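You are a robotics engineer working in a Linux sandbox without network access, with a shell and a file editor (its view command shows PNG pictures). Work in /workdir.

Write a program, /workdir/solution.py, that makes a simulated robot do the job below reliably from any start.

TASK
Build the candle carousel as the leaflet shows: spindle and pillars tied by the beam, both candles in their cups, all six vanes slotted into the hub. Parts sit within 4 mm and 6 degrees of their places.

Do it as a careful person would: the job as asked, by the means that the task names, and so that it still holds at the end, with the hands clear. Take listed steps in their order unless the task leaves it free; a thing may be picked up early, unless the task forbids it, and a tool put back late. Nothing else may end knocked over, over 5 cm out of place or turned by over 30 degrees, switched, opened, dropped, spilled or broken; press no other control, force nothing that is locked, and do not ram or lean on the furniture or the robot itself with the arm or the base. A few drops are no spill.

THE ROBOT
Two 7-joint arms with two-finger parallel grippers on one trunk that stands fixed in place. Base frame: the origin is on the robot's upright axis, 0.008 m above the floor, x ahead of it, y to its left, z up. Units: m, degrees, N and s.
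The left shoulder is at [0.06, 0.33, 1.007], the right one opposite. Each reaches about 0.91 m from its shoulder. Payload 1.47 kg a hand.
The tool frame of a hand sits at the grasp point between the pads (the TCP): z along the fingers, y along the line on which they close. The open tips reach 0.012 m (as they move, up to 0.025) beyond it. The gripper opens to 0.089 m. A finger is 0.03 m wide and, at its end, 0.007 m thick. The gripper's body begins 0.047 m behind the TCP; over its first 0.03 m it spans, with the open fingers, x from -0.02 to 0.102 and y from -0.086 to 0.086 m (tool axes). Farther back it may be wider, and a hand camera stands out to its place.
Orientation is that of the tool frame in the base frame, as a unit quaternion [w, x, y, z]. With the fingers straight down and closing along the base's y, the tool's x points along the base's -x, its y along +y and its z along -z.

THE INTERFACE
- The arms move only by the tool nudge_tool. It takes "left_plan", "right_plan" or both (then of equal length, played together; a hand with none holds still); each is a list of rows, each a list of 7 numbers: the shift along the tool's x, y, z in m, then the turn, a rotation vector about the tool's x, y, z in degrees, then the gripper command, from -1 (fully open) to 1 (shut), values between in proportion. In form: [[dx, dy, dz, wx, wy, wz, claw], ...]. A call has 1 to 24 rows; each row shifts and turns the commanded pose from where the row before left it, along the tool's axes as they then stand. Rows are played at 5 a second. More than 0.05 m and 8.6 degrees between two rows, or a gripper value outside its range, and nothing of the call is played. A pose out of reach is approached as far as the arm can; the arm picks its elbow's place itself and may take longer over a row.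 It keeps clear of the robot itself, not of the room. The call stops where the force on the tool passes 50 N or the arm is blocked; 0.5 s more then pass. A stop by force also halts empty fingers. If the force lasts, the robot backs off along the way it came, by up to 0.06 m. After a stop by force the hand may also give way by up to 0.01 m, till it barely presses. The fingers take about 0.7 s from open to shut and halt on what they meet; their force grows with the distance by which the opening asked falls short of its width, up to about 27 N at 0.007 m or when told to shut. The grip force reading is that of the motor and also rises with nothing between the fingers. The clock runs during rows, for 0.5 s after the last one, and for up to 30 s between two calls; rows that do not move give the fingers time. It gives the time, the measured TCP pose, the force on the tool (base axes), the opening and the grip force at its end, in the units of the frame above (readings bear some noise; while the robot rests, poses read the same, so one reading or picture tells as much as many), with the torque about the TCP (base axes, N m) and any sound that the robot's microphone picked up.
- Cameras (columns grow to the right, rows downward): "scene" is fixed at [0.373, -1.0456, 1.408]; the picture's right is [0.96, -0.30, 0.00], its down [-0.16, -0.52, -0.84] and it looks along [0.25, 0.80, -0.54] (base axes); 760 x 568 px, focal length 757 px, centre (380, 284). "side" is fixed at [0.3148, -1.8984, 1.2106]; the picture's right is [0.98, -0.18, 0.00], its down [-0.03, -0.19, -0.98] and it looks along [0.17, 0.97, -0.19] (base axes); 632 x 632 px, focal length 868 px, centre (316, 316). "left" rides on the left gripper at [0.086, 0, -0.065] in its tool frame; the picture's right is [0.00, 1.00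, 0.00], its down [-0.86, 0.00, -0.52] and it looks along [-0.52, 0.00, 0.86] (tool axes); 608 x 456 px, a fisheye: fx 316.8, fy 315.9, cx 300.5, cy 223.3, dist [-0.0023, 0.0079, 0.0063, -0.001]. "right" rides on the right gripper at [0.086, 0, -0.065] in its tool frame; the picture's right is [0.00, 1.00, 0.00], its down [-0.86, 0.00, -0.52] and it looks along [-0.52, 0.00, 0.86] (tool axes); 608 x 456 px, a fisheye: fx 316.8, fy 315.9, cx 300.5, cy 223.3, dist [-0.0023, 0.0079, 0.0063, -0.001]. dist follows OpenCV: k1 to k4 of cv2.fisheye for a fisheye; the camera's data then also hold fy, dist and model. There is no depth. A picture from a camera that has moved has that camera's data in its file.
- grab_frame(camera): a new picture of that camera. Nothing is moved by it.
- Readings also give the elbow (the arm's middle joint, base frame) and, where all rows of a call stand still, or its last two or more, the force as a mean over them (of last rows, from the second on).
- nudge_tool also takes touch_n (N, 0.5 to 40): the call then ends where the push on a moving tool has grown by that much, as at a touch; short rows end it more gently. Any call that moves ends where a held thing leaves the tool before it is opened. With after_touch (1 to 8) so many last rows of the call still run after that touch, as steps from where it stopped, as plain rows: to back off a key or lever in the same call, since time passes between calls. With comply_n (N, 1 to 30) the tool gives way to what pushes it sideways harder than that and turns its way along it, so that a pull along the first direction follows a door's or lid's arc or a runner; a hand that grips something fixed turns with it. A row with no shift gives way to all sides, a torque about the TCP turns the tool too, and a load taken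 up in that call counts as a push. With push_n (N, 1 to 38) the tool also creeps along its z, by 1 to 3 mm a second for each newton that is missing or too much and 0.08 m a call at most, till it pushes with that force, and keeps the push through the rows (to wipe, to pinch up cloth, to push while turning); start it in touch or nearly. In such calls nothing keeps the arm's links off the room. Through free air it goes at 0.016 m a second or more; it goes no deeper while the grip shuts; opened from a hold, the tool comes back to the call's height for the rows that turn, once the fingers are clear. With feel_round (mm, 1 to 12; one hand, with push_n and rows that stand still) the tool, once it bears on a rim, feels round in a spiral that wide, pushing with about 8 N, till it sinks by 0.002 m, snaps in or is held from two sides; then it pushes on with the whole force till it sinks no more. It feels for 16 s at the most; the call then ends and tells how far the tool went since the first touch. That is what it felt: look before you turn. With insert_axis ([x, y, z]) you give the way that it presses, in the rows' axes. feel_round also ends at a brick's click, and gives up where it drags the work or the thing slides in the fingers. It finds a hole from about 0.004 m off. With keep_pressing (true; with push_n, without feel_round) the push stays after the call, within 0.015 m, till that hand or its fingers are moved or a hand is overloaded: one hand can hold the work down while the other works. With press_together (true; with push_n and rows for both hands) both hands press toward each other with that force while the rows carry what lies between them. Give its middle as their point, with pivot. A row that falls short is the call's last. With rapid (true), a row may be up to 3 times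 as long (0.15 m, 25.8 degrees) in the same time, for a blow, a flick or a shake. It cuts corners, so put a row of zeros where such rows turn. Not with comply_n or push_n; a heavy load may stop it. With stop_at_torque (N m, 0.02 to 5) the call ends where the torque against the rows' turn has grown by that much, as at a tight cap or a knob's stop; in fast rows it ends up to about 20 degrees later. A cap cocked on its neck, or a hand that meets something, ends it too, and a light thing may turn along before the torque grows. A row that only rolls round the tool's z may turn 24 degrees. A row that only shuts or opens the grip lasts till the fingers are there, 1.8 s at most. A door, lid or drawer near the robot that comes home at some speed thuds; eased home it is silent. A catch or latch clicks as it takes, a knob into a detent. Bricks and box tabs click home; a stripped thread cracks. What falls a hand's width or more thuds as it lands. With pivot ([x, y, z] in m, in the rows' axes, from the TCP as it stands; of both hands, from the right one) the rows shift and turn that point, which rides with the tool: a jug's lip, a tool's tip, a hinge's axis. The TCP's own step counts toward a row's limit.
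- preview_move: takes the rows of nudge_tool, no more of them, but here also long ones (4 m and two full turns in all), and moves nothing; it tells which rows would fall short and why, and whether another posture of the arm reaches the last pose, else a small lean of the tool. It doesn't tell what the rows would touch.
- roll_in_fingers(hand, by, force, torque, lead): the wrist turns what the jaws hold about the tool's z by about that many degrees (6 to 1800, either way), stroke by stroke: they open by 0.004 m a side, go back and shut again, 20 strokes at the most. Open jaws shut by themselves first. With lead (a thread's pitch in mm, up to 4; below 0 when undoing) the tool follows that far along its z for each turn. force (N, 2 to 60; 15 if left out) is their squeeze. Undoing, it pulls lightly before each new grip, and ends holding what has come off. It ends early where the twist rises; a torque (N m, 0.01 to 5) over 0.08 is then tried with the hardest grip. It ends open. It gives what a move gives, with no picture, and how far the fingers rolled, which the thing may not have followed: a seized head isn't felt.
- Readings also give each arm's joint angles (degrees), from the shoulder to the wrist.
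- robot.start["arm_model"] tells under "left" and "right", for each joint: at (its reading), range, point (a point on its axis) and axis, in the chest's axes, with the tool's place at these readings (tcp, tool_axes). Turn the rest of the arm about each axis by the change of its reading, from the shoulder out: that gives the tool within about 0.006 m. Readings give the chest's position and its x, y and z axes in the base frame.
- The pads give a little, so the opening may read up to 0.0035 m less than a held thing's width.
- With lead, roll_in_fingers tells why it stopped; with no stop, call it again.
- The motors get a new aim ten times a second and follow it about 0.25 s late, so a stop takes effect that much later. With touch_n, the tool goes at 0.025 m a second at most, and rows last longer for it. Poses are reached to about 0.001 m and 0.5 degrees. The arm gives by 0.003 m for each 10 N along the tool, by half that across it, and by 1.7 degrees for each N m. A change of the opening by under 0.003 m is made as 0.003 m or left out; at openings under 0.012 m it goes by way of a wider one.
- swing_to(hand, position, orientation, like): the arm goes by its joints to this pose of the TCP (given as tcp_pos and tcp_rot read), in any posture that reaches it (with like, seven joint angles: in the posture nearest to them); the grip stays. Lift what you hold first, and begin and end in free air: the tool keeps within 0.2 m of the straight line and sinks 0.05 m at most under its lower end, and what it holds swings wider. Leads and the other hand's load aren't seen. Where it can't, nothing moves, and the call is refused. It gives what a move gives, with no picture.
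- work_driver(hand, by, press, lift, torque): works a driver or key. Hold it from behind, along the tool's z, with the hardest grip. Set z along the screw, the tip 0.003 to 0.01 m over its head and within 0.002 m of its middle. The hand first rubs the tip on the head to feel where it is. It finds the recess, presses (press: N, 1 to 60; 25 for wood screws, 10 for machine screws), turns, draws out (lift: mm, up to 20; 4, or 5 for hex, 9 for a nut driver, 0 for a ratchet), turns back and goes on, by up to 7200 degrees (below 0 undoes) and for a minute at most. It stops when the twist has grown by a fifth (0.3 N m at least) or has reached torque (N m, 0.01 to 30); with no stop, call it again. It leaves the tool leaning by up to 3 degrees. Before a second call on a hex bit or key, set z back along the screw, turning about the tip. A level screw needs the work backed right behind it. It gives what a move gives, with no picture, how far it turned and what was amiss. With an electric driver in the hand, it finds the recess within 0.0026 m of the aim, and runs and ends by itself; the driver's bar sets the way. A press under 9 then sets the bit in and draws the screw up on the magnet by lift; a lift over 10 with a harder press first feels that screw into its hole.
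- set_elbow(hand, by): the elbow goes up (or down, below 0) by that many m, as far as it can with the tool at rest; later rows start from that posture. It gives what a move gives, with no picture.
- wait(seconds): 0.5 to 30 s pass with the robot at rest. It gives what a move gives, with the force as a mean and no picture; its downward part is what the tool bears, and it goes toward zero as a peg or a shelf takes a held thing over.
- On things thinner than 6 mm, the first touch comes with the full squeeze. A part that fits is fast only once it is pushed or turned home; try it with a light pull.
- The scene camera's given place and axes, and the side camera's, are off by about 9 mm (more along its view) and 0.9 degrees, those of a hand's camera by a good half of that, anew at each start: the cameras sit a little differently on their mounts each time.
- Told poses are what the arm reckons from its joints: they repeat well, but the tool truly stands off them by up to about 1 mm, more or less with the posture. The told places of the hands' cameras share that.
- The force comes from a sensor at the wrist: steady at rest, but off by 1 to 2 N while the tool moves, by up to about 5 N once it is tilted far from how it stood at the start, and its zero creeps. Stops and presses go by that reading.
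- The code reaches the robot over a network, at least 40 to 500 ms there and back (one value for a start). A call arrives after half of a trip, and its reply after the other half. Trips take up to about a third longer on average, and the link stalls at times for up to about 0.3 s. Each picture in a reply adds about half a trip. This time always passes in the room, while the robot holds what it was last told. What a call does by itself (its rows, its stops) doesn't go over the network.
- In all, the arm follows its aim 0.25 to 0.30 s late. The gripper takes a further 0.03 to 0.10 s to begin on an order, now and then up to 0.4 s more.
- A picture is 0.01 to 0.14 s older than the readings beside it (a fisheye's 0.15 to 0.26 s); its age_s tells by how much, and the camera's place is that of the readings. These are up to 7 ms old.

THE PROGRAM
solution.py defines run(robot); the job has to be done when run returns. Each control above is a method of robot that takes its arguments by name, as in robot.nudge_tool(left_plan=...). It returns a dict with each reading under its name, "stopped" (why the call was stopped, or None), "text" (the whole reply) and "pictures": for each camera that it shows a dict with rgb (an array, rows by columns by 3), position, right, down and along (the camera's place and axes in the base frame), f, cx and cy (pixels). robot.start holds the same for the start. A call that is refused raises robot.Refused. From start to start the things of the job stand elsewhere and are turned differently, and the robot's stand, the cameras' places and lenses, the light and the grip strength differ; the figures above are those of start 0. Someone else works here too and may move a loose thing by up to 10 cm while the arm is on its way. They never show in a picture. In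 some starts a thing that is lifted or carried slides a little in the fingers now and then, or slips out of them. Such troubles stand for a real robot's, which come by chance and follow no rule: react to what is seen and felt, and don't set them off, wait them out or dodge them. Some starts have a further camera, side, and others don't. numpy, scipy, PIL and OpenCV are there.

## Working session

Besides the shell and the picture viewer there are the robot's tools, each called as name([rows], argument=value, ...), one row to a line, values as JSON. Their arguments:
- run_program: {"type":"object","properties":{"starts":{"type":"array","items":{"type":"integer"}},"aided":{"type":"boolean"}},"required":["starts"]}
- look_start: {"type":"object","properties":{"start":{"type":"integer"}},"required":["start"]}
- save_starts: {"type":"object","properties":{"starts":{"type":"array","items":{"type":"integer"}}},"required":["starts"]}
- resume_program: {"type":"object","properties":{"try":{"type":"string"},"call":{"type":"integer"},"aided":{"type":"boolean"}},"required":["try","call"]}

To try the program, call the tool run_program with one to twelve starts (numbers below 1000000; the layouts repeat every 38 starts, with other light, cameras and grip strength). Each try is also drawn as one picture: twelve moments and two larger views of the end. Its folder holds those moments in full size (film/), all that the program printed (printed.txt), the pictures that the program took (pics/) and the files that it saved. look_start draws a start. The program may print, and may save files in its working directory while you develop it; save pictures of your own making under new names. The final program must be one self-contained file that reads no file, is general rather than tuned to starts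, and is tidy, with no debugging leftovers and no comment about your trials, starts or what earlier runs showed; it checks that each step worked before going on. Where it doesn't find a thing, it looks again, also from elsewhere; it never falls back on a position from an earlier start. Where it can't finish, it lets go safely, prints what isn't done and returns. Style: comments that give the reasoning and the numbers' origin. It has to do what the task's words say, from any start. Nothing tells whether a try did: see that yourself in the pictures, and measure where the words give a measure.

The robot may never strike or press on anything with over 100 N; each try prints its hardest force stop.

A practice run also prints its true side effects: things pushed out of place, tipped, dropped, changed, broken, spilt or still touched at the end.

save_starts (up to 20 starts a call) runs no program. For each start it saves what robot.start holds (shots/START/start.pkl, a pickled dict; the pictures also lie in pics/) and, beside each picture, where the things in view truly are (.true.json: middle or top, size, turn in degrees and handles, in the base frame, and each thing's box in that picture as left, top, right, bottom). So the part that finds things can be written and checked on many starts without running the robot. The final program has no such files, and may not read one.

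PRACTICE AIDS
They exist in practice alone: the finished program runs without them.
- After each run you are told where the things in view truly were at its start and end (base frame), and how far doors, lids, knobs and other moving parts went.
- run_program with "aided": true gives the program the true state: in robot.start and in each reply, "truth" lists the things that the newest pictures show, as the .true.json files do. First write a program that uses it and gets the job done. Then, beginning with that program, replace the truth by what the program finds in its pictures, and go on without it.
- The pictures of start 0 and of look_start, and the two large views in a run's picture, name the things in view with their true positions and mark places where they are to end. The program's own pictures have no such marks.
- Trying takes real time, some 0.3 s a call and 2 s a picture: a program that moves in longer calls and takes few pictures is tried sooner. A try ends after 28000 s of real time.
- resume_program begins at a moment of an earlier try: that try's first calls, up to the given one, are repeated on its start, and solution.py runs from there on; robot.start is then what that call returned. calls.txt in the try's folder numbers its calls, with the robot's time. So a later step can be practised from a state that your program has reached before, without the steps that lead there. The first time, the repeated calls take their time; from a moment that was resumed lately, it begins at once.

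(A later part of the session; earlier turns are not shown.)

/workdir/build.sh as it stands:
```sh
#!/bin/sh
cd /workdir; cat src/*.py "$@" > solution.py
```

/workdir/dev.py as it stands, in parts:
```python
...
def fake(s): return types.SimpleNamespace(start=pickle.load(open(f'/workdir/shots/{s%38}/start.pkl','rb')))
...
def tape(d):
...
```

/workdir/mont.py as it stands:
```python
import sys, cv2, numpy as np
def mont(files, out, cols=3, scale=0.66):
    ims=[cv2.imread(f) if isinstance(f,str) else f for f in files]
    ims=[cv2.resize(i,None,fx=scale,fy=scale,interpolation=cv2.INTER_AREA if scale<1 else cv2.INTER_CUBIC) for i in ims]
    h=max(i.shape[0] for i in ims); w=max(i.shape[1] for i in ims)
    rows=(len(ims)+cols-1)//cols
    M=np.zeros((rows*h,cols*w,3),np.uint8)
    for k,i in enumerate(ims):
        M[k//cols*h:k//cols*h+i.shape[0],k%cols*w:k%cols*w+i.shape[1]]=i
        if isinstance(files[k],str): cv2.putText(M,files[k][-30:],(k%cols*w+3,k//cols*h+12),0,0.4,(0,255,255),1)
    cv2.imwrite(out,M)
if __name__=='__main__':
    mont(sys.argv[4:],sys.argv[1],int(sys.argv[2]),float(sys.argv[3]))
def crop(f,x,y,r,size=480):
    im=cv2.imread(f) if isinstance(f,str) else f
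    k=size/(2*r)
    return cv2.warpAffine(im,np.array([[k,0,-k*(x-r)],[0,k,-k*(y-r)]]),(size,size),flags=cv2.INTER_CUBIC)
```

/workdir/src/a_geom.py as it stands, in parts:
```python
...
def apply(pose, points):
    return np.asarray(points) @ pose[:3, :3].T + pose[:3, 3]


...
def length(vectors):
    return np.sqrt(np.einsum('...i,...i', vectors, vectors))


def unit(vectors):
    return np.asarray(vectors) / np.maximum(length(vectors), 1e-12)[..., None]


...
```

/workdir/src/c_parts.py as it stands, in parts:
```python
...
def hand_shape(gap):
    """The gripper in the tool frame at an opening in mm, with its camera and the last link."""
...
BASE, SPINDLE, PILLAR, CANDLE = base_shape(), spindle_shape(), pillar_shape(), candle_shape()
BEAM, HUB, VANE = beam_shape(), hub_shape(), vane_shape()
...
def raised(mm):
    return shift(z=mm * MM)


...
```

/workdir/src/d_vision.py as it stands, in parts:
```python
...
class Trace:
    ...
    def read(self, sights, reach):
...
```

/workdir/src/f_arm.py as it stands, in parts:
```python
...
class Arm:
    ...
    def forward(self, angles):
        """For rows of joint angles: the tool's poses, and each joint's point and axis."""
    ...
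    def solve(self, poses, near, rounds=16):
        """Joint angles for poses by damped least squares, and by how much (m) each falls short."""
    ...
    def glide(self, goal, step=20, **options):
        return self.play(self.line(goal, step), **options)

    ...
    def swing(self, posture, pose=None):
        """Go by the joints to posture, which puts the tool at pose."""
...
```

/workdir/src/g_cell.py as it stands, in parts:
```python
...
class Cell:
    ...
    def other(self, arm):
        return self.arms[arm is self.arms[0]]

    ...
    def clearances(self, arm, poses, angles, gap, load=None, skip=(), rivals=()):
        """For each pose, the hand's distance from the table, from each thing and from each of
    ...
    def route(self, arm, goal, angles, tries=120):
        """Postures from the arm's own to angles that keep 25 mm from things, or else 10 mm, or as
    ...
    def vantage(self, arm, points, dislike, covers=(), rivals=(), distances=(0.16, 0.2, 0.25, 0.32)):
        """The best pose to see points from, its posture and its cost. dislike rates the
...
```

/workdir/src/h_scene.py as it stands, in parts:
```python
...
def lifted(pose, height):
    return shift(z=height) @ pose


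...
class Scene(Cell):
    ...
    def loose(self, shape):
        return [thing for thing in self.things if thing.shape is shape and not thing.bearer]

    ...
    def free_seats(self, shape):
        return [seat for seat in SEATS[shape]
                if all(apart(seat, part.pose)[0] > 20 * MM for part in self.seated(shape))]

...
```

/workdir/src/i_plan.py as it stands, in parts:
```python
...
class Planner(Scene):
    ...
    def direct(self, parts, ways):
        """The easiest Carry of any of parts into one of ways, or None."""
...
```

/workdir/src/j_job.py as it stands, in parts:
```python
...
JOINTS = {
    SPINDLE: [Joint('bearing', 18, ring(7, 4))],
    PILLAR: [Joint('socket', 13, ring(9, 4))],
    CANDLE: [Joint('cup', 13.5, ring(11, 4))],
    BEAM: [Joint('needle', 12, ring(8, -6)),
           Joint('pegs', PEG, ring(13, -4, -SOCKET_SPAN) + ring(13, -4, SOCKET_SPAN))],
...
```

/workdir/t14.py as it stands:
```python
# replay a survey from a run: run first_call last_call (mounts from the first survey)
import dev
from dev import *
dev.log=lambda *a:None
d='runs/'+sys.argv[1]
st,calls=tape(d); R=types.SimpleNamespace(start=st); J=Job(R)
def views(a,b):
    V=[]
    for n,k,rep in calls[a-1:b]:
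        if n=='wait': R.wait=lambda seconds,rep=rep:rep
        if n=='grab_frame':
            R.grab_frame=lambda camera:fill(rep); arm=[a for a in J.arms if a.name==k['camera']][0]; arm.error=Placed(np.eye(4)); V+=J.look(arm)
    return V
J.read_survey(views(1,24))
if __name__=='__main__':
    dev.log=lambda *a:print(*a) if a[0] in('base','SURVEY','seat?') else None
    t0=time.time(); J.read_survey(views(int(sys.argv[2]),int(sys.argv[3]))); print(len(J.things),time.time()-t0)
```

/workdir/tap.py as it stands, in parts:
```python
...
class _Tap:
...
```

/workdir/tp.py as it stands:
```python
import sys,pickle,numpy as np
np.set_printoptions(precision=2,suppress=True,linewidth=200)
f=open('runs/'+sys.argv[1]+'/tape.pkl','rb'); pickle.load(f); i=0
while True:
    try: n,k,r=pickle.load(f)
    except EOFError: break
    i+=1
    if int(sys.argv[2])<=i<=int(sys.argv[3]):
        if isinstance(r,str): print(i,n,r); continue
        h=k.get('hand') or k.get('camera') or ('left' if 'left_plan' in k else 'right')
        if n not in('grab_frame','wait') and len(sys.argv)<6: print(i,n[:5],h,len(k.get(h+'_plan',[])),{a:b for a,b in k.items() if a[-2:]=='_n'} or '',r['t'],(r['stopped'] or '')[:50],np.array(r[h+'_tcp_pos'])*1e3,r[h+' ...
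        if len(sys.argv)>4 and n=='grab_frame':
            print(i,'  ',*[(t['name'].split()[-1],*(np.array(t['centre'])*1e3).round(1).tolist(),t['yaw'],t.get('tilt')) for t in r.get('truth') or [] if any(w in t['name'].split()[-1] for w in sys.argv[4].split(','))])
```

```bash
cd /workdir && python tp.py 018_start3 25 341 hub,spindle,base q | grep -v refus | grep -v 'found no' | uniq -f1 | cut -c1-150| head -50; python tp.py 018_start3 54 90 | grep -v 'found no' | cut -c1-170; grep -E 'MISHAP|PLAN|peck|PLACED|TURN|put down' runs/018_start3/log.txt | tail -32 | cut -c1-150
```

```text
27    ('base', 565.0, 42.0, 751.0, -83.0, 0) ('spindle', 560.0, 40.0, 852.0, -18.0, 3) ('hub', 555.0, 37.0, 947.0, 118.0, 6)
34    ('base', 565.0, 42.0, 751.0, -83.0, 0) ('spindle', 564.0, 42.0, 852.0, -18.0, 0) ('hub', 563.0, 42.0, 947.0, 117.0, 4)
46    ('base', 565.0, 42.0, 751.0, -83.0, 0) ('spindle', 565.0, 42.0, 852.0, -24.0, 0) ('hub', 565.0, 43.0, 947.0, 51.0, 4)
66    ('base', 565.0, 43.0, 751.0, -83.0, 0) ('spindle', 566.0, 43.0, 852.0, -30.0, 1) ('hub', 567.0, 44.0, 947.0, -18.0, 4)
82    ('base', 565.0, 43.0, 751.0, -83.0, 0) ('spindle', 566.0, 44.0, 852.0, -30.0, 1) ('hub', 567.0, 44.0, 947.0, -15.0, 4)
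127    ('base', 565.0, 43.0, 751.0, -83.0, 0) ('spindle', 567.0, 44.0, 852.0, -30.0, 1) ('hub', 568.0, 44.0, 947.0, -16.0, 2)
132    ('base', 565.0, 43.0, 751.0, -83.0, 0) ('spindle', 566.0, 43.0, 852.0, -30.0, 1) ('hub', 568.0, 42.0, 947.0, -15.0, 1)
180    ('base', 565.0, 43.0, 751.0, -83.0, 0) ('spindle', 566.0, 43.0, 852.0, -30.0, 1) ('hub', 568.0, 42.0, 947.0, -15.0, 4)
185    ('base', 565.0, 43.0, 751.0, -83.0, 0) ('spindle', 566.0, 43.0, 852.0, -30.0, 1) ('hub', 567.0, 42.0, 947.0, -15.0, 4)
300    ('base', 565.0, 43.0, 751.0, -83.0, 0) ('spindle', 566.0, 42.0, 852.0, -30.0, 1) ('hub', 566.0, 42.0, 947.0, -15.0, 3)
315    ('base', 565.0, 43.0, 751.0, -83.0, 0) ('spindle', 566.0, 43.0, 852.0, -30.0, 0) ('hub', 566.0, 42.0, 947.0, -14.0, 3)
320    ('base', 565.0, 43.0, 751.0, -83.0, 0) ('spindle', 566.0, 42.0, 852.0, -30.0, 0) ('hub', 566.0, 42.0, 947.0, -15.0, 4)
54 nudge right 9  1079.2  [ 500.3 -389.7  821.6] [-0.4, -0.7, 0.5] 12.0 [-2, 8, -2, 161, 10, -27, -3] 
55 swing right 0  1083.6  [ 604.3  -22.5 1021.6] [-0.3, -0.7, 0.4] 12.0 [18, 28, 2, 75, 30, 78, -89] 
56 swing right 0  1084.8  [ 580.7    7.  1028.4] [-0.2, -0.6, 0.4] 12.0 [18, 29, 4, 73, 30, 81, -94] 
57 nudge right 6 {'touch_n': 4} 1086.6  [580.9   6.7 998.1] [-0.2, -0.7, 0.6] 12.0 [20, 29, 2, 77, 32, 77, -97] 
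58 nudge left 1  1088.1  [ 390.2  390.  1146.9] [0.4, -0.2, -0.3] 88.8 [-13, -42, 0, 129, 4, 73, -13] 
59 swing left 0  1092.7  [479.8  85.5 975.7] [0.2, -0.1, -0.1] 88.8 [11, 7, -4, 154, -50, -57, 56] 
60 swing left 0  1093.6  [486.5  85.9 968.5] [0.0, 0.1, -0.2] 88.8 [11, 9, -4, 153, -50, -58, 55] 
63 swing left 0  1102.7  [484.2 136.3 945.3] [0.4, -0.6, 0.1] 88.8 [37, -13, -4, 148, -96, 34, 14] 
64 swing left 0  1104.8  [ 484.1   46.5 1020.6] [-0.1, 0.1, -0.1] 88.8 [50, -8, 2, 141, -102, 57, -2] 
69 nudge right 1  1109.8  [580.5   8.1 998.9] [-0.4, -0.7, 0.5] 12.0 [20, 30, 2, 76, 32, 78, -96] 
70 nudge right 1  1110.7  [580.8   7.9 998.5] [-0.3, -0.8, 0.5] 12.0 [20, 30, 2, 77, 32, 78, -96] 
71 nudge right 14 {'touch_n': 2.5} 1113.1 stopped in row 9 (right hand): the force on the to [581.    7.1 989.2] [-0.2, -0.8, 0.9] 12.0 [20, 30, 2, 78, 32, 77, -97] 
72 nudge right 2  1114.2  [581.6   7.6 999.6] [0.1, -0.7, 0.4] 12.0 [20, 30, 2, 76, 32, 78, -96] 
73 nudge right 14 {'touch_n': 2.5} 1116.6 stopped in row 9 (right hand): the force on the to [581.8   6.7 990.1] [-0.2, -0.8, 0.9] 12.0 [20, 30, 2, 77, 32, 77, -97] 
74 nudge right 2  1117.7  [580.2   7.6 998.5] [-0.3, -0.7, 0.1] 12.0 [20, 29, 2, 77, 32, 78, -96] 
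75 nudge right 14 {'touch_n': 2.5} 1120.0 stopped in row 8 (right hand): the force on the to [580.8   6.6 990. ] [-0.4, -0.8, 1.0] 12.0 [20, 30, 2, 78, 32, 77, -97] 
76 nudge right 2  1121.0  [581.2   7.6 998.9] [-0.2, -0.7, 0.1] 12.0 [20, 30, 2, 76, 32, 78, -96] 
77 nudge right 14 {'touch_n': 2.5} 1123.4 stopped in row 9 (right hand): the force on the to [581.6   7.2 989.9] [-0.2, -0.9, 1.2] 12.0 [20, 30, 2, 78, 32, 77, -96] 
78 nudge right 2  1124.5  [580.7   6.2 999. ] [-0.4, -0.7, 0.2] 12.0 [20, 29, 2, 77, 32, 78, -96] 
79 nudge right 14 {'touch_n': 2.5} 1126.9 stopped in row 9 (right hand): the force on the to [580.4   5.5 988.7] [-0.3, -0.9, 1.1] 12.0 [20, 30, 3, 78, 32, 76, -97] 
80 nudge right 4  1128.4  [ 581.6    7.5 1000.2] [-0.2, -0.8, 0.1] 12.0 [20, 30, 3, 76, 32, 78, -96] 
83 swing left 0  1134.9  [ 484.5   47.1 1093.6] [0.5, 0.4, -0.2] 88.8 [49, -16, 2, 137, -94, 54, -15] 
84 swing left 0  1139.5  [ 483.6   48.4 1018.6] [0.5, 0.0, -0.1] 88.8 [38, 1, -7, 158, -6, -55, 135] 
89 nudge right 6  1145.5  [ 581.2    7.3 1029.8] [-0.1, -0.7, 0.1] 12.0 [19, 29, 3, 72, 31, 82, -93] 
90 swing left 0  1152.4  [ 468.7   93.4 1129.3] [0.5, 0.0, -0.5] 88.8 [37, -28, -15, 159, -20, -28, 141] 
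[77 1123s] peck [0.  0.7] left 10.0 of 11.8 True [ 0.88 -0.46] [ 0.  -0.2  1.1]
[79 1127s] peck [-0.  -0.7] left 8.8 of 11.8 True [-0.31 -0.68] [ 0.1 -0.2  0.9]
[88 1142s] MISHAP the vane is not where it was
[112 1188s] PLAN vane right 0.37 35 [-13. -42.  -0. 130.   5.  73. -14.] True [ 34.   5.   0. 121.  19.  24. -24.]
[125 1228s] peck [0. 0.] left -0.8 of 11.8 True [0.19 0.27] [ 0.  -0.1  1.2]
[133 1234s] PLACED vane [-12.74  22.28  16.06] [-0.18 -0.11 -0.04 -0.09  3.2  -0.28]
[133 1234s] PLAN vane right 1.27 42 [ -7.  67.  -0.  59.  50.  89. -92.] True [  19.   25.    0.   90.   46.   70. -104.]
[139 1257s] MISHAP the fingers met something on their way to the vane
[156 1288s] PLAN vane right 1.22 42 [ -7.  66.  -0.  60.  50.  89. -92.] True [  19.   25.    0.   90.   46.   69. -104.]
[178 1347s] peck [0. 0.] left -1.2 of 11.8 True [ 0.71 -0.32] [-0.1  0.   1. ]
[186 1354s] PLACED vane [-25.72  -0.46  16.21] [-0.13  0.46  0.11 -0.58  3.02 -0.2 ]
[186 1354s] PLAN vane left 2.65 -25 [ 47.  39.  -0. 100. -28.  36. -97.] False [ 56.  50.   0.  75. -10.  71. -29.]
[199 1395s] put down [-0.49  0.27  0.79]
[203 1399s] PLAN vane left 1.05 42 [ 48.  47.  -1. 132. -15. -56. -39.] True [ 32.  -4.  -1. 134. -49.  16.  57.]
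[209 1420s] MISHAP the fingers met something on their way to the vane
[234 1462s] PLAN vane left 1.0 42 [ 48.  46.  -1. 132. -14. -56. -39.] True [ 32.  -4.  -1. 134. -47.  16.  55.]
[240 1493s] MISHAP the fingers met something on their way to the vane
[264 1531s] PLAN vane left 0.99 42 [ 48.  46.  -1. 132. -15. -56. -39.] True [ 32.  -4.  -1. 134. -46.  17.  55.]
[289 1596s] peck [0. 0.] left 9.6 of 11.8 True [ 0.31 -0.86] [0.  0.  0.9]
[291 1599s] peck [0.7 0. ] left 9.9 of 11.8 True [ 0.35 -0.5 ] [-0.3 -0.4  1.1]
[293 1603s] peck [-0.7  0. ] left 9.5 of 11.8 True [ 0.42 -0.43] [0.  0.  1.4]
[295 1606s] peck [0.  0.7] left 9.5 of 11.8 True [-0.38 -0.03] [-0.1 -0.2  0.7]
[297 1610s] peck [-0.  -0.7] left 10.4 of 11.8 True [ 0.81 -0.27] [ 0.  -0.2  0.8]
[309 1664s] peck [0. 0.] left 11.0 of 11.8 True [ 0.25 -0.46] [-0.3  0.4  0.8]
[311 1667s] peck [0.7 0. ] left 11.1 of 11.8 True [0.15 0.35] [0.1 0.  0.8]
[313 1672s] peck [-0.7  0. ] left -0.5 of 11.8 True [-0.06 -0.29] [ 0.1 -0.1  0.8]
[328 1694s] peck [0. 0.] left 10.9 of 11.8 True [0.21 0.15] [ 0.  -0.2  1. ]
[330 1697s] peck [0.7 0. ] left 11.3 of 11.8 True [0.51 0.07] [ 0.1 -0.2  1.1]
[332 1700s] peck [-0.7  0. ] left 10.5 of 11.8 True [0.81 0.32] [0.  0.2 0.7]
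[334 1704s] peck [0.  0.7] left 10.5 of 11.8 True [ 0.61 -0.39] [-0.5  0.   0.8]
[336 1707s] peck [-0.  -0.7] left 10.2 of 11.8 True [0.81 0.2 ] [ 0.  -0.1  0.9]
[337 1709s] MISHAP the vane did not go onto the slot
```

```bash
cd /workdir && python - <<'E'
import cv2
im=cv2.imread('runs/018_start3/snap068.jpg'); cv2.imwrite('v/a.png',cv2.resize(im,None,fx=.36,fy=.36,interpolation=cv2.INTER_AREA))
from dev import *
st,calls=tape('runs/018_start3')
for i in (59,60,63,64):
    n,k,r=calls[i-1]; print(i,np.round(k['like']),r['left_joint angles'],r['t'],r['text'][:200].replace('\n',' '))
for i in (61,62): print(calls[i-1][2].get('t'))
print([ (t['name'][-6:],t['centre'],t['yaw']) for t in calls[61][2]['truth']])
E
grep -E ' 109[0-9]\.| 110[0-5]\.' runs/018_start3/calls.txt
```

```text
59 [  7.   7.  -0. 154. -50. -56.  56.] [11.1, 7.0, -3.9, 153.9, -50.1, -56.7, 56.0] 1092.7 t: 1092.7 left_tcp_pos: [0.4798, 0.0855, 0.9757] left_tcp_rot: [0.404, 0.818, -0.072, 0.403] left_ft_force: [0.2, -0.1, -0.1] left_torque: [0.0, 0.0, -0.03] left_finger_gap: 0.0888 left_grasp_force: 0
60 [  7.   9.  -0. 153. -49. -57.  55.] [11.0, 9.3, -3.9, 152.7, -49.6, -57.6, 55.0] 1093.6 t: 1093.6 left_tcp_pos: [0.4865, 0.0859, 0.9685] left_tcp_rot: [0.404, 0.818, -0.071, 0.403] left_ft_force: [0.0, 0.1, -0.2] left_torque: [-0.02, -0.02, -0.02] left_finger_gap: 0.0888 left_grasp_force
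63 [ 36. -13.  -3. 148. -96.  34.  15.] [37.1, -13.3, -3.7, 148.3, -95.7, 33.6, 14.1] 1102.7 t: 1102.7 left_tcp_pos: [0.4842, 0.1363, 0.9453] left_tcp_rot: [0.397, -0.566, 0.678, -0.251] left_ft_force: [0.4, -0.6, 0.1] left_torque: [0.07, 0.04, 0.07] left_finger_gap: 0.0888 left_grasp_force: 
64 [  52.   -8.   -0.  141. -102.   57.   -2.] [49.7, -8.2, 2.4, 140.8, -101.7, 56.7, -1.6] 1104.8 t: 1104.8 left_tcp_pos: [0.4841, 0.0465, 1.0206] left_tcp_rot: [0.577, -0.344, 0.709, -0.215] left_ft_force: [-0.1, 0.1, -0.1] left_torque: [0.01, -0.04, -0.04] left_finger_gap: 0.0888 left_grasp_forc
1094.8
None
[('l base', [0.565, 0.042, 0.751], -83.0), ('pindle', [0.565, 0.042, 0.852], -24.0), ('pillar', [0.556, 0.109, 0.836], -104.0), ('candle', [0.495, 0.033, 0.788], -11.0), ('pillar', [0.573, -0.025, 0.836], -29.0), ('candle', [0.636, 0.051, 0.788], -117.0), ('l beam', [0.565, 0.042, 0.913], 97.0), ('el hub', [0.565, 0.043, 0.947], 51.0), ('l vane', [0.534, -0.083, 0.739], 14.0), ('l vane', [0.65, -0.234, 0.739], -101.0), ('l vane', [0.503, 0.053, 0.95], 171.0), ('l vane', [0.605, 0.092, 0.947], 51.0), ('l vane', [0.653, -0.028, 0.749], 162.0), ('l vane', [0.588, -0.014, 0.974], -69.0), (' block', [0.552, 0.322, 0.744], -96.0), ('eaflet', [0.854, -0.144, 0.865], -81.0)]
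507 1092.7 s swing_to
508 1093.6 s swing_to
509 1094.8 s wait
510 1094.9 s grab_frame
511 1102.7 s swing_to
512 1104.8 s swing_to
513 1105.9 s wait
```

View /workdir/v/a.png

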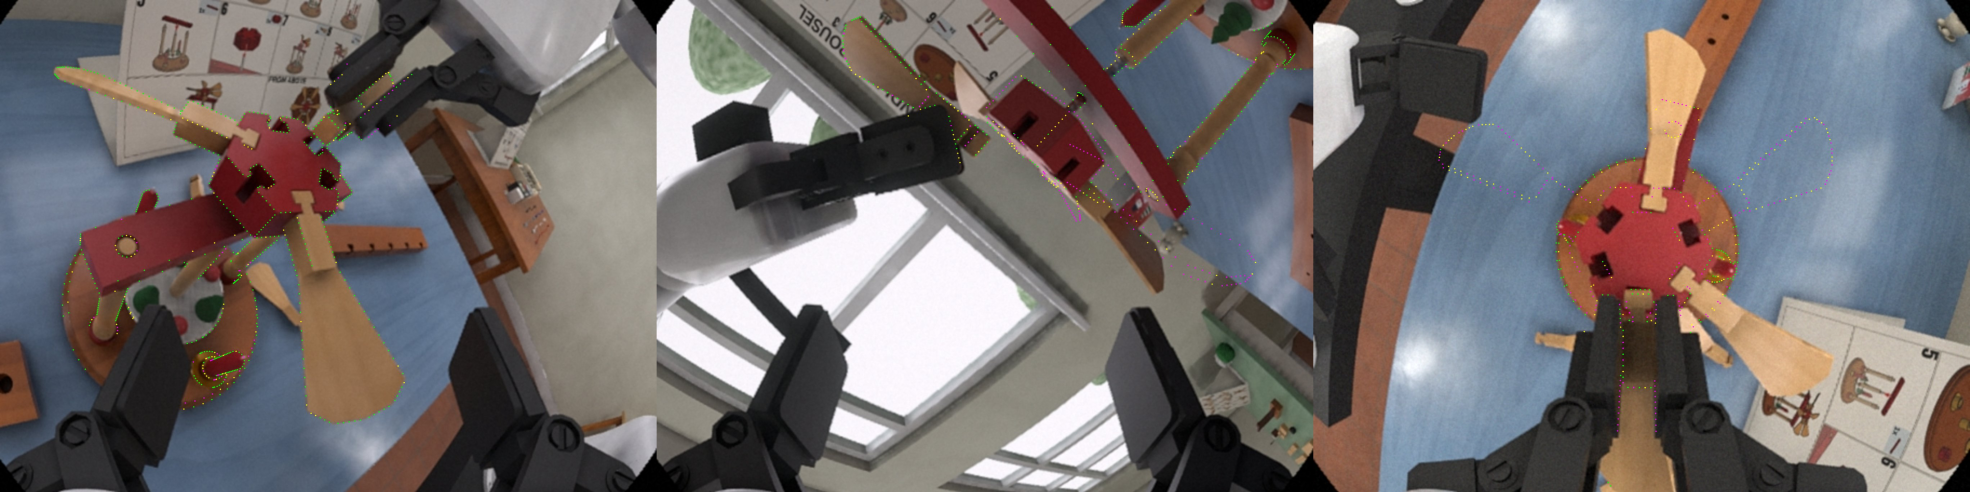

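```bash
cd /workdir && cat t10.py; cat > t10.py <<'E'
import dev
from dev import *
rows=[]
for d in sys.argv[1:]:
    st,calls=tape(d); R=types.SimpleNamespace(start=st); C=Cell(R); t=None; prev=None
    for i,(n,k,rep) in enumerate(calls):
        if isinstance(rep,str): continue
        if n=='swing_to':
            a=C.arms[k['hand']=='right']; q0=a.angles; q1=np.array(rep[a.name+'_joint angles']); P=a.forward(np.linspace(q0,q1,30))[0][:,:3,3]
            u=unit(P[-1]-P[0]); s=np.clip((P-P[0])@u,0,length(P[-1]-P[0])); off=length(P-P[0]-s[:,None]*u).max(); sink=min(P[0,2],P[-1,2])-P[:,2].min()
            rows.append((d[5:],i+1,prev=='swing_to',round(rep['t']-t,1) if t else 0,round(np.abs(q1-q0).max()),int(np.abs(q1-q0).argmax())+1,round(length(np.diff(P,axis=0)).sum()*1e3),round(off*1e3),round(sink*1e3),round(np.abs(q1-k['like']).max())))
        if 't' in rep:
            t=rep['t']
            for a in C.arms: a.read(rep)
        prev=n
pickle.dump(rows,open('/tmp/rows.pkl','wb'))
print(len(rows))
for r in rows:
    if r[7]>170 or r[8]>40 or r[9]>15 or r[:2]==('018_start3',63): print(r)
E
python t10.py runs/014_start* runs/017_start3 runs/018_start3; python - <<'E'
import pickle,numpy as np
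R=[r for r in pickle.load(open('/tmp/rows.pkl','rb')) if r[2]]
for r in sorted(R,key=lambda r:r[4])[::5]: print(r[3:])
E
```

```text
import dev
from dev import *
dev.log=lambda *a:None
for d in sys.argv[1:]:
    st,calls=tape(d); C=Cell(types.SimpleNamespace(start=st)); C.table=Table(.5); print(d); t=0
    for i,(n,k,rep) in enumerate(calls):
        if n=='swing_to':
            a=C.arms[k['hand']=='right']; path=np.linspace(a.angles,k['like'],40); P=a.forward(path)[0]; p=P[:,:3,3]
            u=unit(p[-1]-p[0]); s=np.clip((p-p[0])@u,0,length(p[-1]-p[0])); dev_=length(p-p[0]-s[:,None]*u).max(); sink=min(p[0,2],p[-1,2])-p[:,2].min()
            room=C.clearances(a,P,path,a.gap,rivals=[C.other(a).angles])[:,-1]
            dq=np.abs(path[-1]-path[0]).max()
            bad=isinstance(rep,str)
            if bad or abs(rep['t']-t-(.9+dq/50))>1.5 or np.abs(np.array(rep[a.name+"_joint angles"])-k["like"]).max()>6 or sink>.04 or room.min()<.02 or dev_>.15:
              print(i+1,a.name,'REF' if bad else 'dt %.1f exp %.1f off %.1f'%(rep['t']-t,.9+dq/50,np.abs(np.array(rep[a.name+'_joint angles'])-k['like']).max()),'dev %.3f sink %.3f'%(dev_,sink),room[[0,room.argmin(),-1]]*1e3,path[0].round(),path[-1].round())
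        if isinstance(rep,dict) and 't' in rep:
            t=rep['t']
            if 'left_tcp_pos' in rep:
                for a in C.arms: a.read(rep)
607
('014_start0', 62, True, 2.0, 40, 6, 136, 19, 3, 45)
('014_start0', 189, False, 6.4, 121, 6, 680, 173, 0, 2)
('014_start0', 194, True, 3.1, 106, 6, 352, 123, 58, 1)
('014_start0', 225, True, 2.4, 70, 5, 314, 55, 46, 0)
('014_start0', 253, True, 4.3, 121, 7, 586, 217, 185, 84)
('014_start0', 261, True, 3.0, 96, 6, 362, 120, 109, 0)
('014_start0', 266, True, 3.8, 134, 6, 531, 222, 127, 3)
('014_start0', 278, False, 6.3, 135, 6, 601, 182, 0, 0)
('014_start11', 70, True, 3.6, 136, 6, 495, 189, 14, 0)
('014_start11', 135, True, 3.0, 96, 5, 310, 132, 61, 3)
('014_start11', 192, False, 7.4, 166, 5, 664, 241, 61, 1)
('014_start11', 205, True, 3.6, 135, 5, 622, 145, 66, 1)
('014_start3', 39, True, 4.7, 194, 7, 461, 196, 48, 2)
('014_start3', 70, True, 3.3, 116, 6, 330, 89, 59, 3)
('014_start3', 157, False, 5.2, 143, 6, 598, 182, 0, 1)
('014_start3', 206, False, 9.6, 156, 5, 598, 214, 89, 2)
('014_start3', 217, True, 3.9, 156, 5, 644, 211, 121, 2)
('014_start8', 39, False, 6.1, 123, 7, 325, 133, 44, 4)
('014_start8', 173, False, 12.8, 137, 6, 727, 221, 0, 1)
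('017_start3', 4, True, 3.6, 131, 6, 563, 189, 0, 1)
('017_start3', 70, True, 3.8, 138, 6, 579, 232, 109, 2)
('017_start3', 109, False, 5.3, 130, 6, 550, 172, 0, 2)
('017_start3', 114, True, 3.8, 145, 6, 588, 222, 116, 1)
('018_start3', 59, False, 4.6, 130, 6, 549, 172, 0, 4)
('018_start3', 63, False, 7.9, 91, 6, 245, 108, 72, 1)
('018_start3', 84, True, 4.6, 149, 7, 394, 155, 88, 7)
('018_start3', 266, False, 6.2, 136, 6, 640, 187, 1, 3)
('018_start3', 281, False, 8.1, 164, 6, 651, 291, 108, 1)
('018_start3', 302, True, 4.4, 132, 5, 532, 240, 30, 9)
(1.0, 1, 4, 9, 0, 0, 1)
(1.0, 3, 1, 14, 0, 0, 0)
(1.0, 5, 2, 52, 1, 0, 3)
(1.0, 6, 6, 50, 1, 0, 0)
(1.1, 12, 1, 63, 1, 0, 0)
(1.4, 13, 6, 77, 3, 0, 4)
(1.2, 17, 7, 110, 4, 0, 0)
(1.4, 19, 4, 95, 3, 0, 1)
(1.5, 20, 5, 89, 5, 0, 2)
(1.6, 22, 6, 122, 8, 0, 3)
(1.5, 26, 4, 116, 6, 0, 1)
(1.4, 27, 7, 68, 4, 0, 1)
(1.4, 28, 4, 161, 13, 0, 1)
(1.6, 33, 5, 174, 16, 0, 1)
(1.6, 35, 5, 188, 21, 0, 1)
(2.0, 40, 6, 136, 19, 3, 45)
(4.8, 41, 2, 256, 19, 0, 7)
(2.7, 44, 2, 267, 24, 0, 1)
(2.1, 45, 2, 268, 25, 0, 2)
(1.9, 45, 2, 268, 25, 0, 2)
(17.7, 45, 2, 267, 25, 0, 1)
(1.9, 48, 2, 507, 59, 0, 1)
(2.0, 52, 7, 56, 7, 0, 0)
(2.0, 56, 4, 94, 14, 0, 0)
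(2.4, 62, 7, 122, 6, 0, 1)
(2.5, 62, 7, 122, 6, 0, 1)
(2.2, 63, 7, 122, 6, 0, 1)
(2.4, 70, 5, 314, 55, 46, 0)
(2.4, 75, 6, 240, 36, 1, 8)
(2.4, 77, 7, 208, 13, 0, 1)
(5.3, 83, 6, 257, 47, 0, 7)
(3.0, 90, 7, 278, 31, 0, 1)
(2.8, 90, 7, 279, 31, 0, 0)
(3.0, 95, 6, 468, 85, 0, 1)
(2.8, 98, 7, 376, 55, 0, 1)
(3.6, 103, 6, 648, 164, 0, 1)
(3.1, 113, 6, 453, 93, 0, 1)
(3.1, 116, 7, 631, 115, 0, 1)
(3.6, 129, 6, 523, 120, 0, 1)
(3.6, 134, 7, 454, 104, 0, 1)
(3.7, 138, 6, 488, 130, 0, 1)
(4.0, 151, 7, 415, 139, 22, 1)
(5.1, 208, 7, 79, 4, 0, 2)
```

```bash
cd /workdir && ls runs/018_start3/film; cat > ex8.py <<'E'

def run(robot):
    C = Cell(robot); a = C.arms[1]
    for arm in C.arms: arm.glide(lifted(arm.pose, 1.2 - arm.pose[2, 3]), 40)
    A = np.array([-10., -15, 0, 135, 0, -70, 0]); B = np.array([-10., -15, 0, 135, 0, 110, 0])
    A = np.array([10., -5, 0, 105, 0, 5, 0]); B = np.array([10., -5, 0, 105, 0, 140, 0])
    for q in (A, B, A):
        q0 = a.angles; a.swing(q)
        P = a.forward(np.linspace(q0, q, 7))[0][:, :3, 3]
        print(a.angles.round(), P[:, 2].round(3))
E
./build.sh ex8.py tap.py; python - <<'E'
from dev import *
C=Cell(fake(0)); a=C.arms[1]; print(a.limits.T)
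for A,B in (([10., -5, 0, 105, 0, 5, 0],[10., -5, 0, 105, 0, 115, 0]),([10., 0, 0, 115, 0, -10, 0],[10., 0, 0, 115, 0, 115, 0]),([10., -10, 0, 125, 0, -10, 0],[10., -10, 0, 125, 0, 115, 0])):
    print(a.forward(np.linspace(A,B,7))[0][:,:3,3].T)
E
```

```text
00_565s.png
01_630s.png
02_703s.png
03_783s.png
04_876s.png
05_972s.png
06_1027s.png
07_1141s.png
08_1270s.png
09_1409s.png
10_1565s.png
11_1717s.png
[[-175. -116. -175.   -3. -175.  -95. -175.]
 [ 175.  118.  175.  181.  175.  178.  175.]]
[[ 0.69  0.68  0.64  0.59  0.51  0.43  0.35]
 [-0.22 -0.22 -0.23 -0.24 -0.25 -0.26 -0.28]
 [ 1.33  1.25  1.17  1.11  1.08  1.06  1.07]]
[[ 0.7   0.69  0.65  0.58  0.49  0.4   0.31]
 [-0.22 -0.22 -0.23 -0.24 -0.25 -0.27 -0.29]
 [ 1.24  1.14  1.06  1.    0.97  0.97  1.01]]
[[ 0.65  0.64  0.6   0.52  0.44  0.35  0.26]
 [-0.23 -0.23 -0.24 -0.25 -0.26 -0.28 -0.29]
 [ 1.24  1.15  1.07  1.01  0.97  0.98  1.01]]
```

```bash
cd /workdir && cat > ex8.py <<'E'

def run(robot):
    C = Cell(robot); a = C.arms[1]
    A = np.array([-10., 5, 0, 105, 90, -75, 100]); B = np.array([-10., 5, 0, 105, 90, 75, 100])
    for q in (B, A, B):
        q0 = a.angles; a.swing(q)
        P = a.forward(np.linspace(q0, q, 7))[0][:, :3, 3]
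        print(_Tap.t, a.angles.round(), P[:, 2].round(3))
E
./build.sh ex8.py tap.py; python - <<'E'
from dev import *
C=Cell(fake(0)); a=C.arms[1]
for A,B in (([-10., 5, 0, 105, 90, -75, 100],[-10., 5, 0, 105, 90, 75, 100]),):
    print(a.forward(np.linspace(A,B,7))[0][:,:3,3].T)
E
```

```text
[[ 0.43  0.53  0.63  0.7   0.72  0.7   0.64]
 [-0.66 -0.65 -0.61 -0.52 -0.41 -0.3  -0.21]
 [ 1.25  1.22  1.18  1.17  1.16  1.18  1.2 ]]
```

run_program(starts=[0], aided=true)

```text
start 0: the program ran to its end; ended at 11 s after 3 calls; force stops 0; side effects: none; picture: runs/019_start0/film.png
truly, at the start (base frame, m): carousel base middle [0.583, -0.128, 0.751], turned 5.0 degrees; carousel spindle middle [0.857, 0.291, 0.832], turned 112.0 degrees; carousel pillar middle [0.688, 0.247, 0.825], turned -2.0 degrees; carousel candle middle [0.685, 0.157, 0.773], turned -2.0 degrees; carousel pillar middle [0.686, 0.202, 0.825], turned -2.0 degrees; carousel candle middle [0.684, 0.112, 0.773], turned -2.0 degrees; carousel beam middle [0.551, 0.228, 0.738], turned 13.0 degrees; carousel hub middle [0.487, -0.302, 0.743], turned 137.0 degrees; carousel vane middle [0.653, -0.303, 0.75], turned 175.0 degrees; carousel vane middle [0.649, -0.349, 0.75], turned 175.0 degrees; carousel vane middle [0.645, -0.395, 0.75], turned 175.0 degrees; carousel vane middle [0.641, -0.441, 0.75], turned 175.0 degrees; carousel vane middle [0.637, -0.486, 0.75], turned 175.0 degrees; carousel vane middle [0.548, -0.473, 0.738], turned 98.0 degrees; carousel parts block middle [0.687, 0.232, 0.743], turned -92.0 degrees
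truly, at the end (base frame, m): carousel base middle [0.583, -0.128, 0.751], turned 5.0 degrees; carousel spindle middle [0.857, 0.291, 0.832], turned 112.0 degrees; carousel pillar middle [0.688, 0.247, 0.825], turned -2.0 degrees; carousel candle middle [0.685, 0.157, 0.773], turned -2.0 degrees; carousel pillar middle [0.686, 0.202, 0.825], turned -2.0 degrees; carousel candle middle [0.684, 0.112, 0.773], turned -2.0 degrees; carousel beam middle [0.551, 0.228, 0.738], turned 13.0 degrees; carousel hub middle [0.487, -0.302, 0.743], turned 137.0 degrees; carousel vane middle [0.653, -0.303, 0.75], turned 175.0 degrees; carousel vane middle [0.649, -0.349, 0.75], turned 175.0 degrees; carousel vane middle [0.645, -0.395, 0.75], turned 175.0 degrees; carousel vane middle [0.641, -0.441, 0.75], turned 175.0 degrees; carousel vane middle [0.637, -0.486, 0.75], turned 175.0 degrees; carousel vane middle [0.548, -0.473, 0.738], turned 98.0 degrees; carousel parts block middle [0.687, 0.232, 0.743], turned -92.0 degrees
2.9 [ -5.   5.  -6. 105.  90.  76. 100.] [1.04 1.04 1.06 1.08 1.12 1.16 1.2 ]
7.0 [ -3.   5.  -7. 105.  90. -74. 100.] [1.2  1.18 1.16 1.17 1.18 1.22 1.25]
10.9 [ -5.   5.  -5. 105.  90.  75. 100.] [1.25 1.22 1.18 1.17 1.16 1.18 1.2 ]
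```

```bash
cd /workdir && ls runs/019_start0/film
```

```text
00_0s.png
01_0s.png
02_0s.png
03_7s.png
04_7s.png
05_7s.png
06_7s.png
07_7s.png
08_7s.png
09_11s.png
10_11s.png
11_11s.png
```

View /workdir/runs/019_start0/film.png

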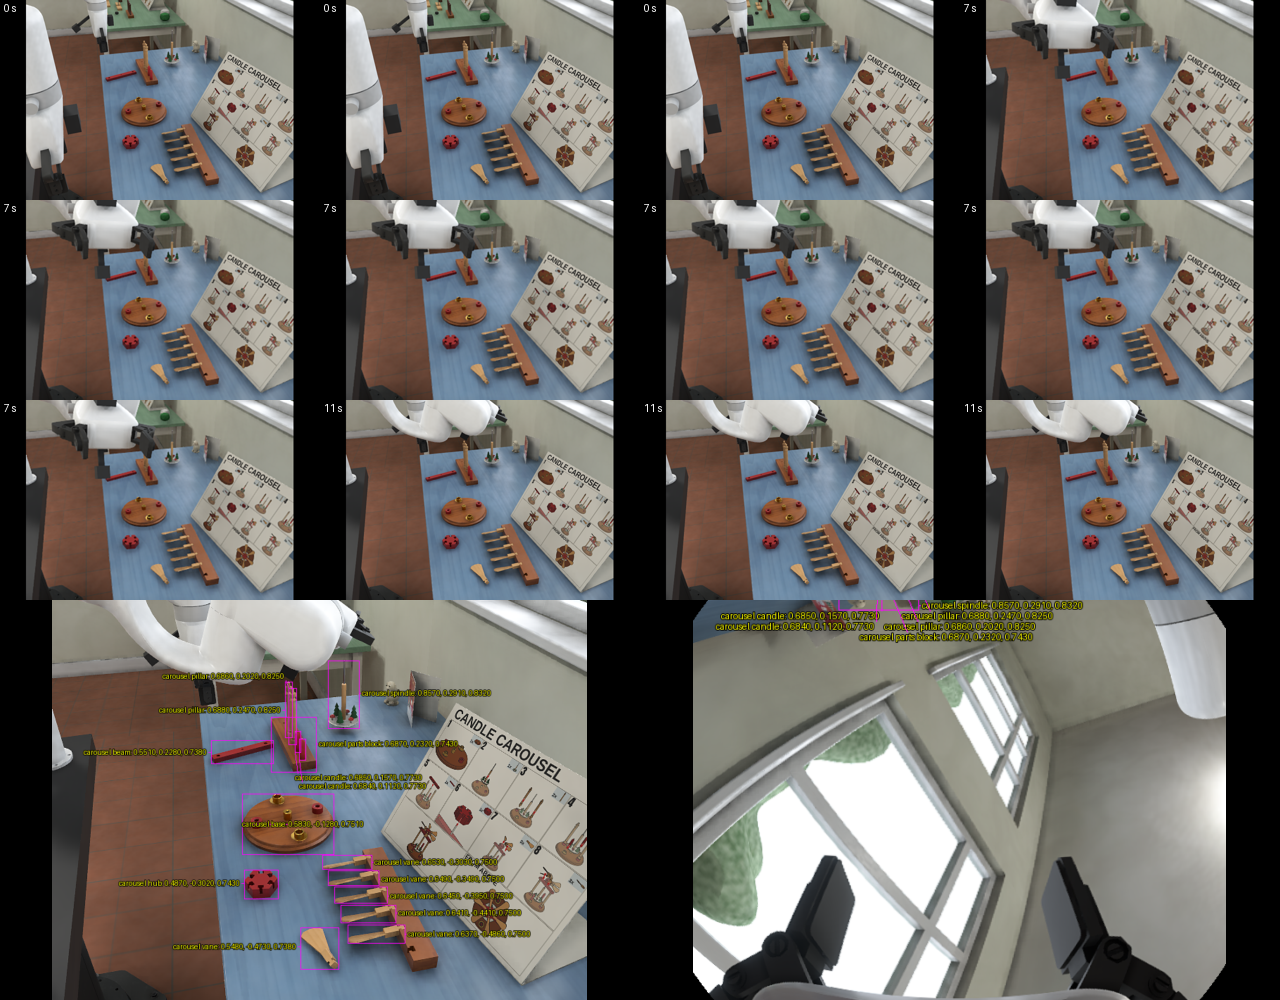

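```bash
cd /workdir && cat > t15.py <<'E'
import sys; sys.argv=['', '018_start3']
from t14 import *
import cProfile,pstats
print(len(hand_shape(30).balls),len(VANE.balls),len(SPINDLE.balls),len(PILLAR.balls))
def go():
    t0=time.time(); c=J.direct(J.loose(VANE),J.free_seats(VANE)); print(c.cost,time.time()-t0)
    t0=time.time(); r=J.route(c.arm,c.start.pose@c.grasp.pose@raised(-55),c.arm.solve((c.start.pose@c.grasp.pose@raised(-55))[None],c.start.angles)[0][0]); print(len(r),time.time()-t0)
    t0=time.time(); r=J.route(c.arm,c.end.pose@c.grasp.pose@raised(-55),c.arm.solve((c.end.pose@c.grasp.pose@raised(-55))[None],c.end.angles)[0][0]); print(len(r),time.time()-t0)
    w=J.other(c.arm); pts=apply(c.end.pose,JOINTS[VANE][0].sights)
    t0=time.time(); v=J.vantage(w,pts,lambda s:6*(s[:,2]-.4)**2,[(t.shape,t.place) for t in J.things],[c.end.angles]); print(v[2],time.time()-t0)
    w.pose,w.angles=v[0],v[1]; old=unit(((v[0]@w.mount.pose)[:3,3]-pts.mean(0))[:2])
    t0=time.time(); v=J.vantage(w,pts,lambda s:6*(s[:,2]-.4)**2+6*(unit(s[:,:2])@old)**4,[(t.shape,t.place) for t in J.things],[c.end.angles]); print(v[2],time.time()-t0)
    t0=time.time(); r=J.route(w,v[0],v[1]); print(len(r),time.time()-t0)
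    for a,b in zip(r,r[1:]):
        p=np.linspace(a,b,12); print(b.round(),(J.clearances(w,w.forward(p)[0],p,w.gap).min(1)*1e3).round())
cProfile.run('go()','/tmp/p'); pstats.Stats('/tmp/p').sort_stats('cumtime').print_stats(14)
E
python t15.py | cut -c1-150
```

```text
170 199 396 69
1.0868765837061796 5.969290018081665
2 0.09746670722961426
2 0.09511947631835938
8.0759258475521 0.8823831081390381
10.610934774810298 8.833814144134521
2 0.08099126815795898
[ 18. -12.   0. 116.  22.  56. -51.] [43. 44. 44. 46. 51. 55. 55. 55. 55. 55. 55. 55.]
Mon Jan  4 00:57:46 2027    /tmp/p

         4894868 function calls (4885163 primitive calls) in 15.967 seconds

   Ordered by: cumulative time
   List reduced from 354 to 14 due to restriction <14>

   ncalls  tottime  percall  cumtime  percall filename:lineno(function)
        1    0.000    0.000   15.968   15.968 {built-in method builtins.exec}
        1    0.000    0.000   15.967   15.967 <string>:1(<module>)
        1    0.001    0.001   15.967   15.967 /workdir/t15.py:5(go)
        2    0.018    0.009    9.716    4.858 /workdir/src/g_cell.py:149(vantage)
      841    0.241    0.000    8.862    0.011 /workdir/src/g_cell.py:27(clearances)
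       15    0.064    0.004    7.719    0.515 /workdir/src/g_cell.py:82(route)
    14137    1.939    0.000    7.062    0.000 /workdir/src/g_cell.py:40(from_shape)
      329    0.008    0.000    6.903    0.021 /workdir/src/g_cell.py:86(room)
      314    0.006    0.000    6.434    0.020 /workdir/src/g_cell.py:90(least_room)
        1    0.001    0.001    5.967    5.967 /workdir/src/i_plan.py:56(direct)
      270    0.008    0.000    5.964    0.022 /workdir/src/i_plan.py:34(stops)
      270    0.038    0.000    5.950    0.022 /workdir/src/i_plan.py:16(efforts)
        4    0.002    0.000    5.641    1.410 /workdir/src/i_plan.py:41(holds)
      226    0.016    0.000    4.306    0.019 /workdir/src/f_arm.py:104(postures)
```

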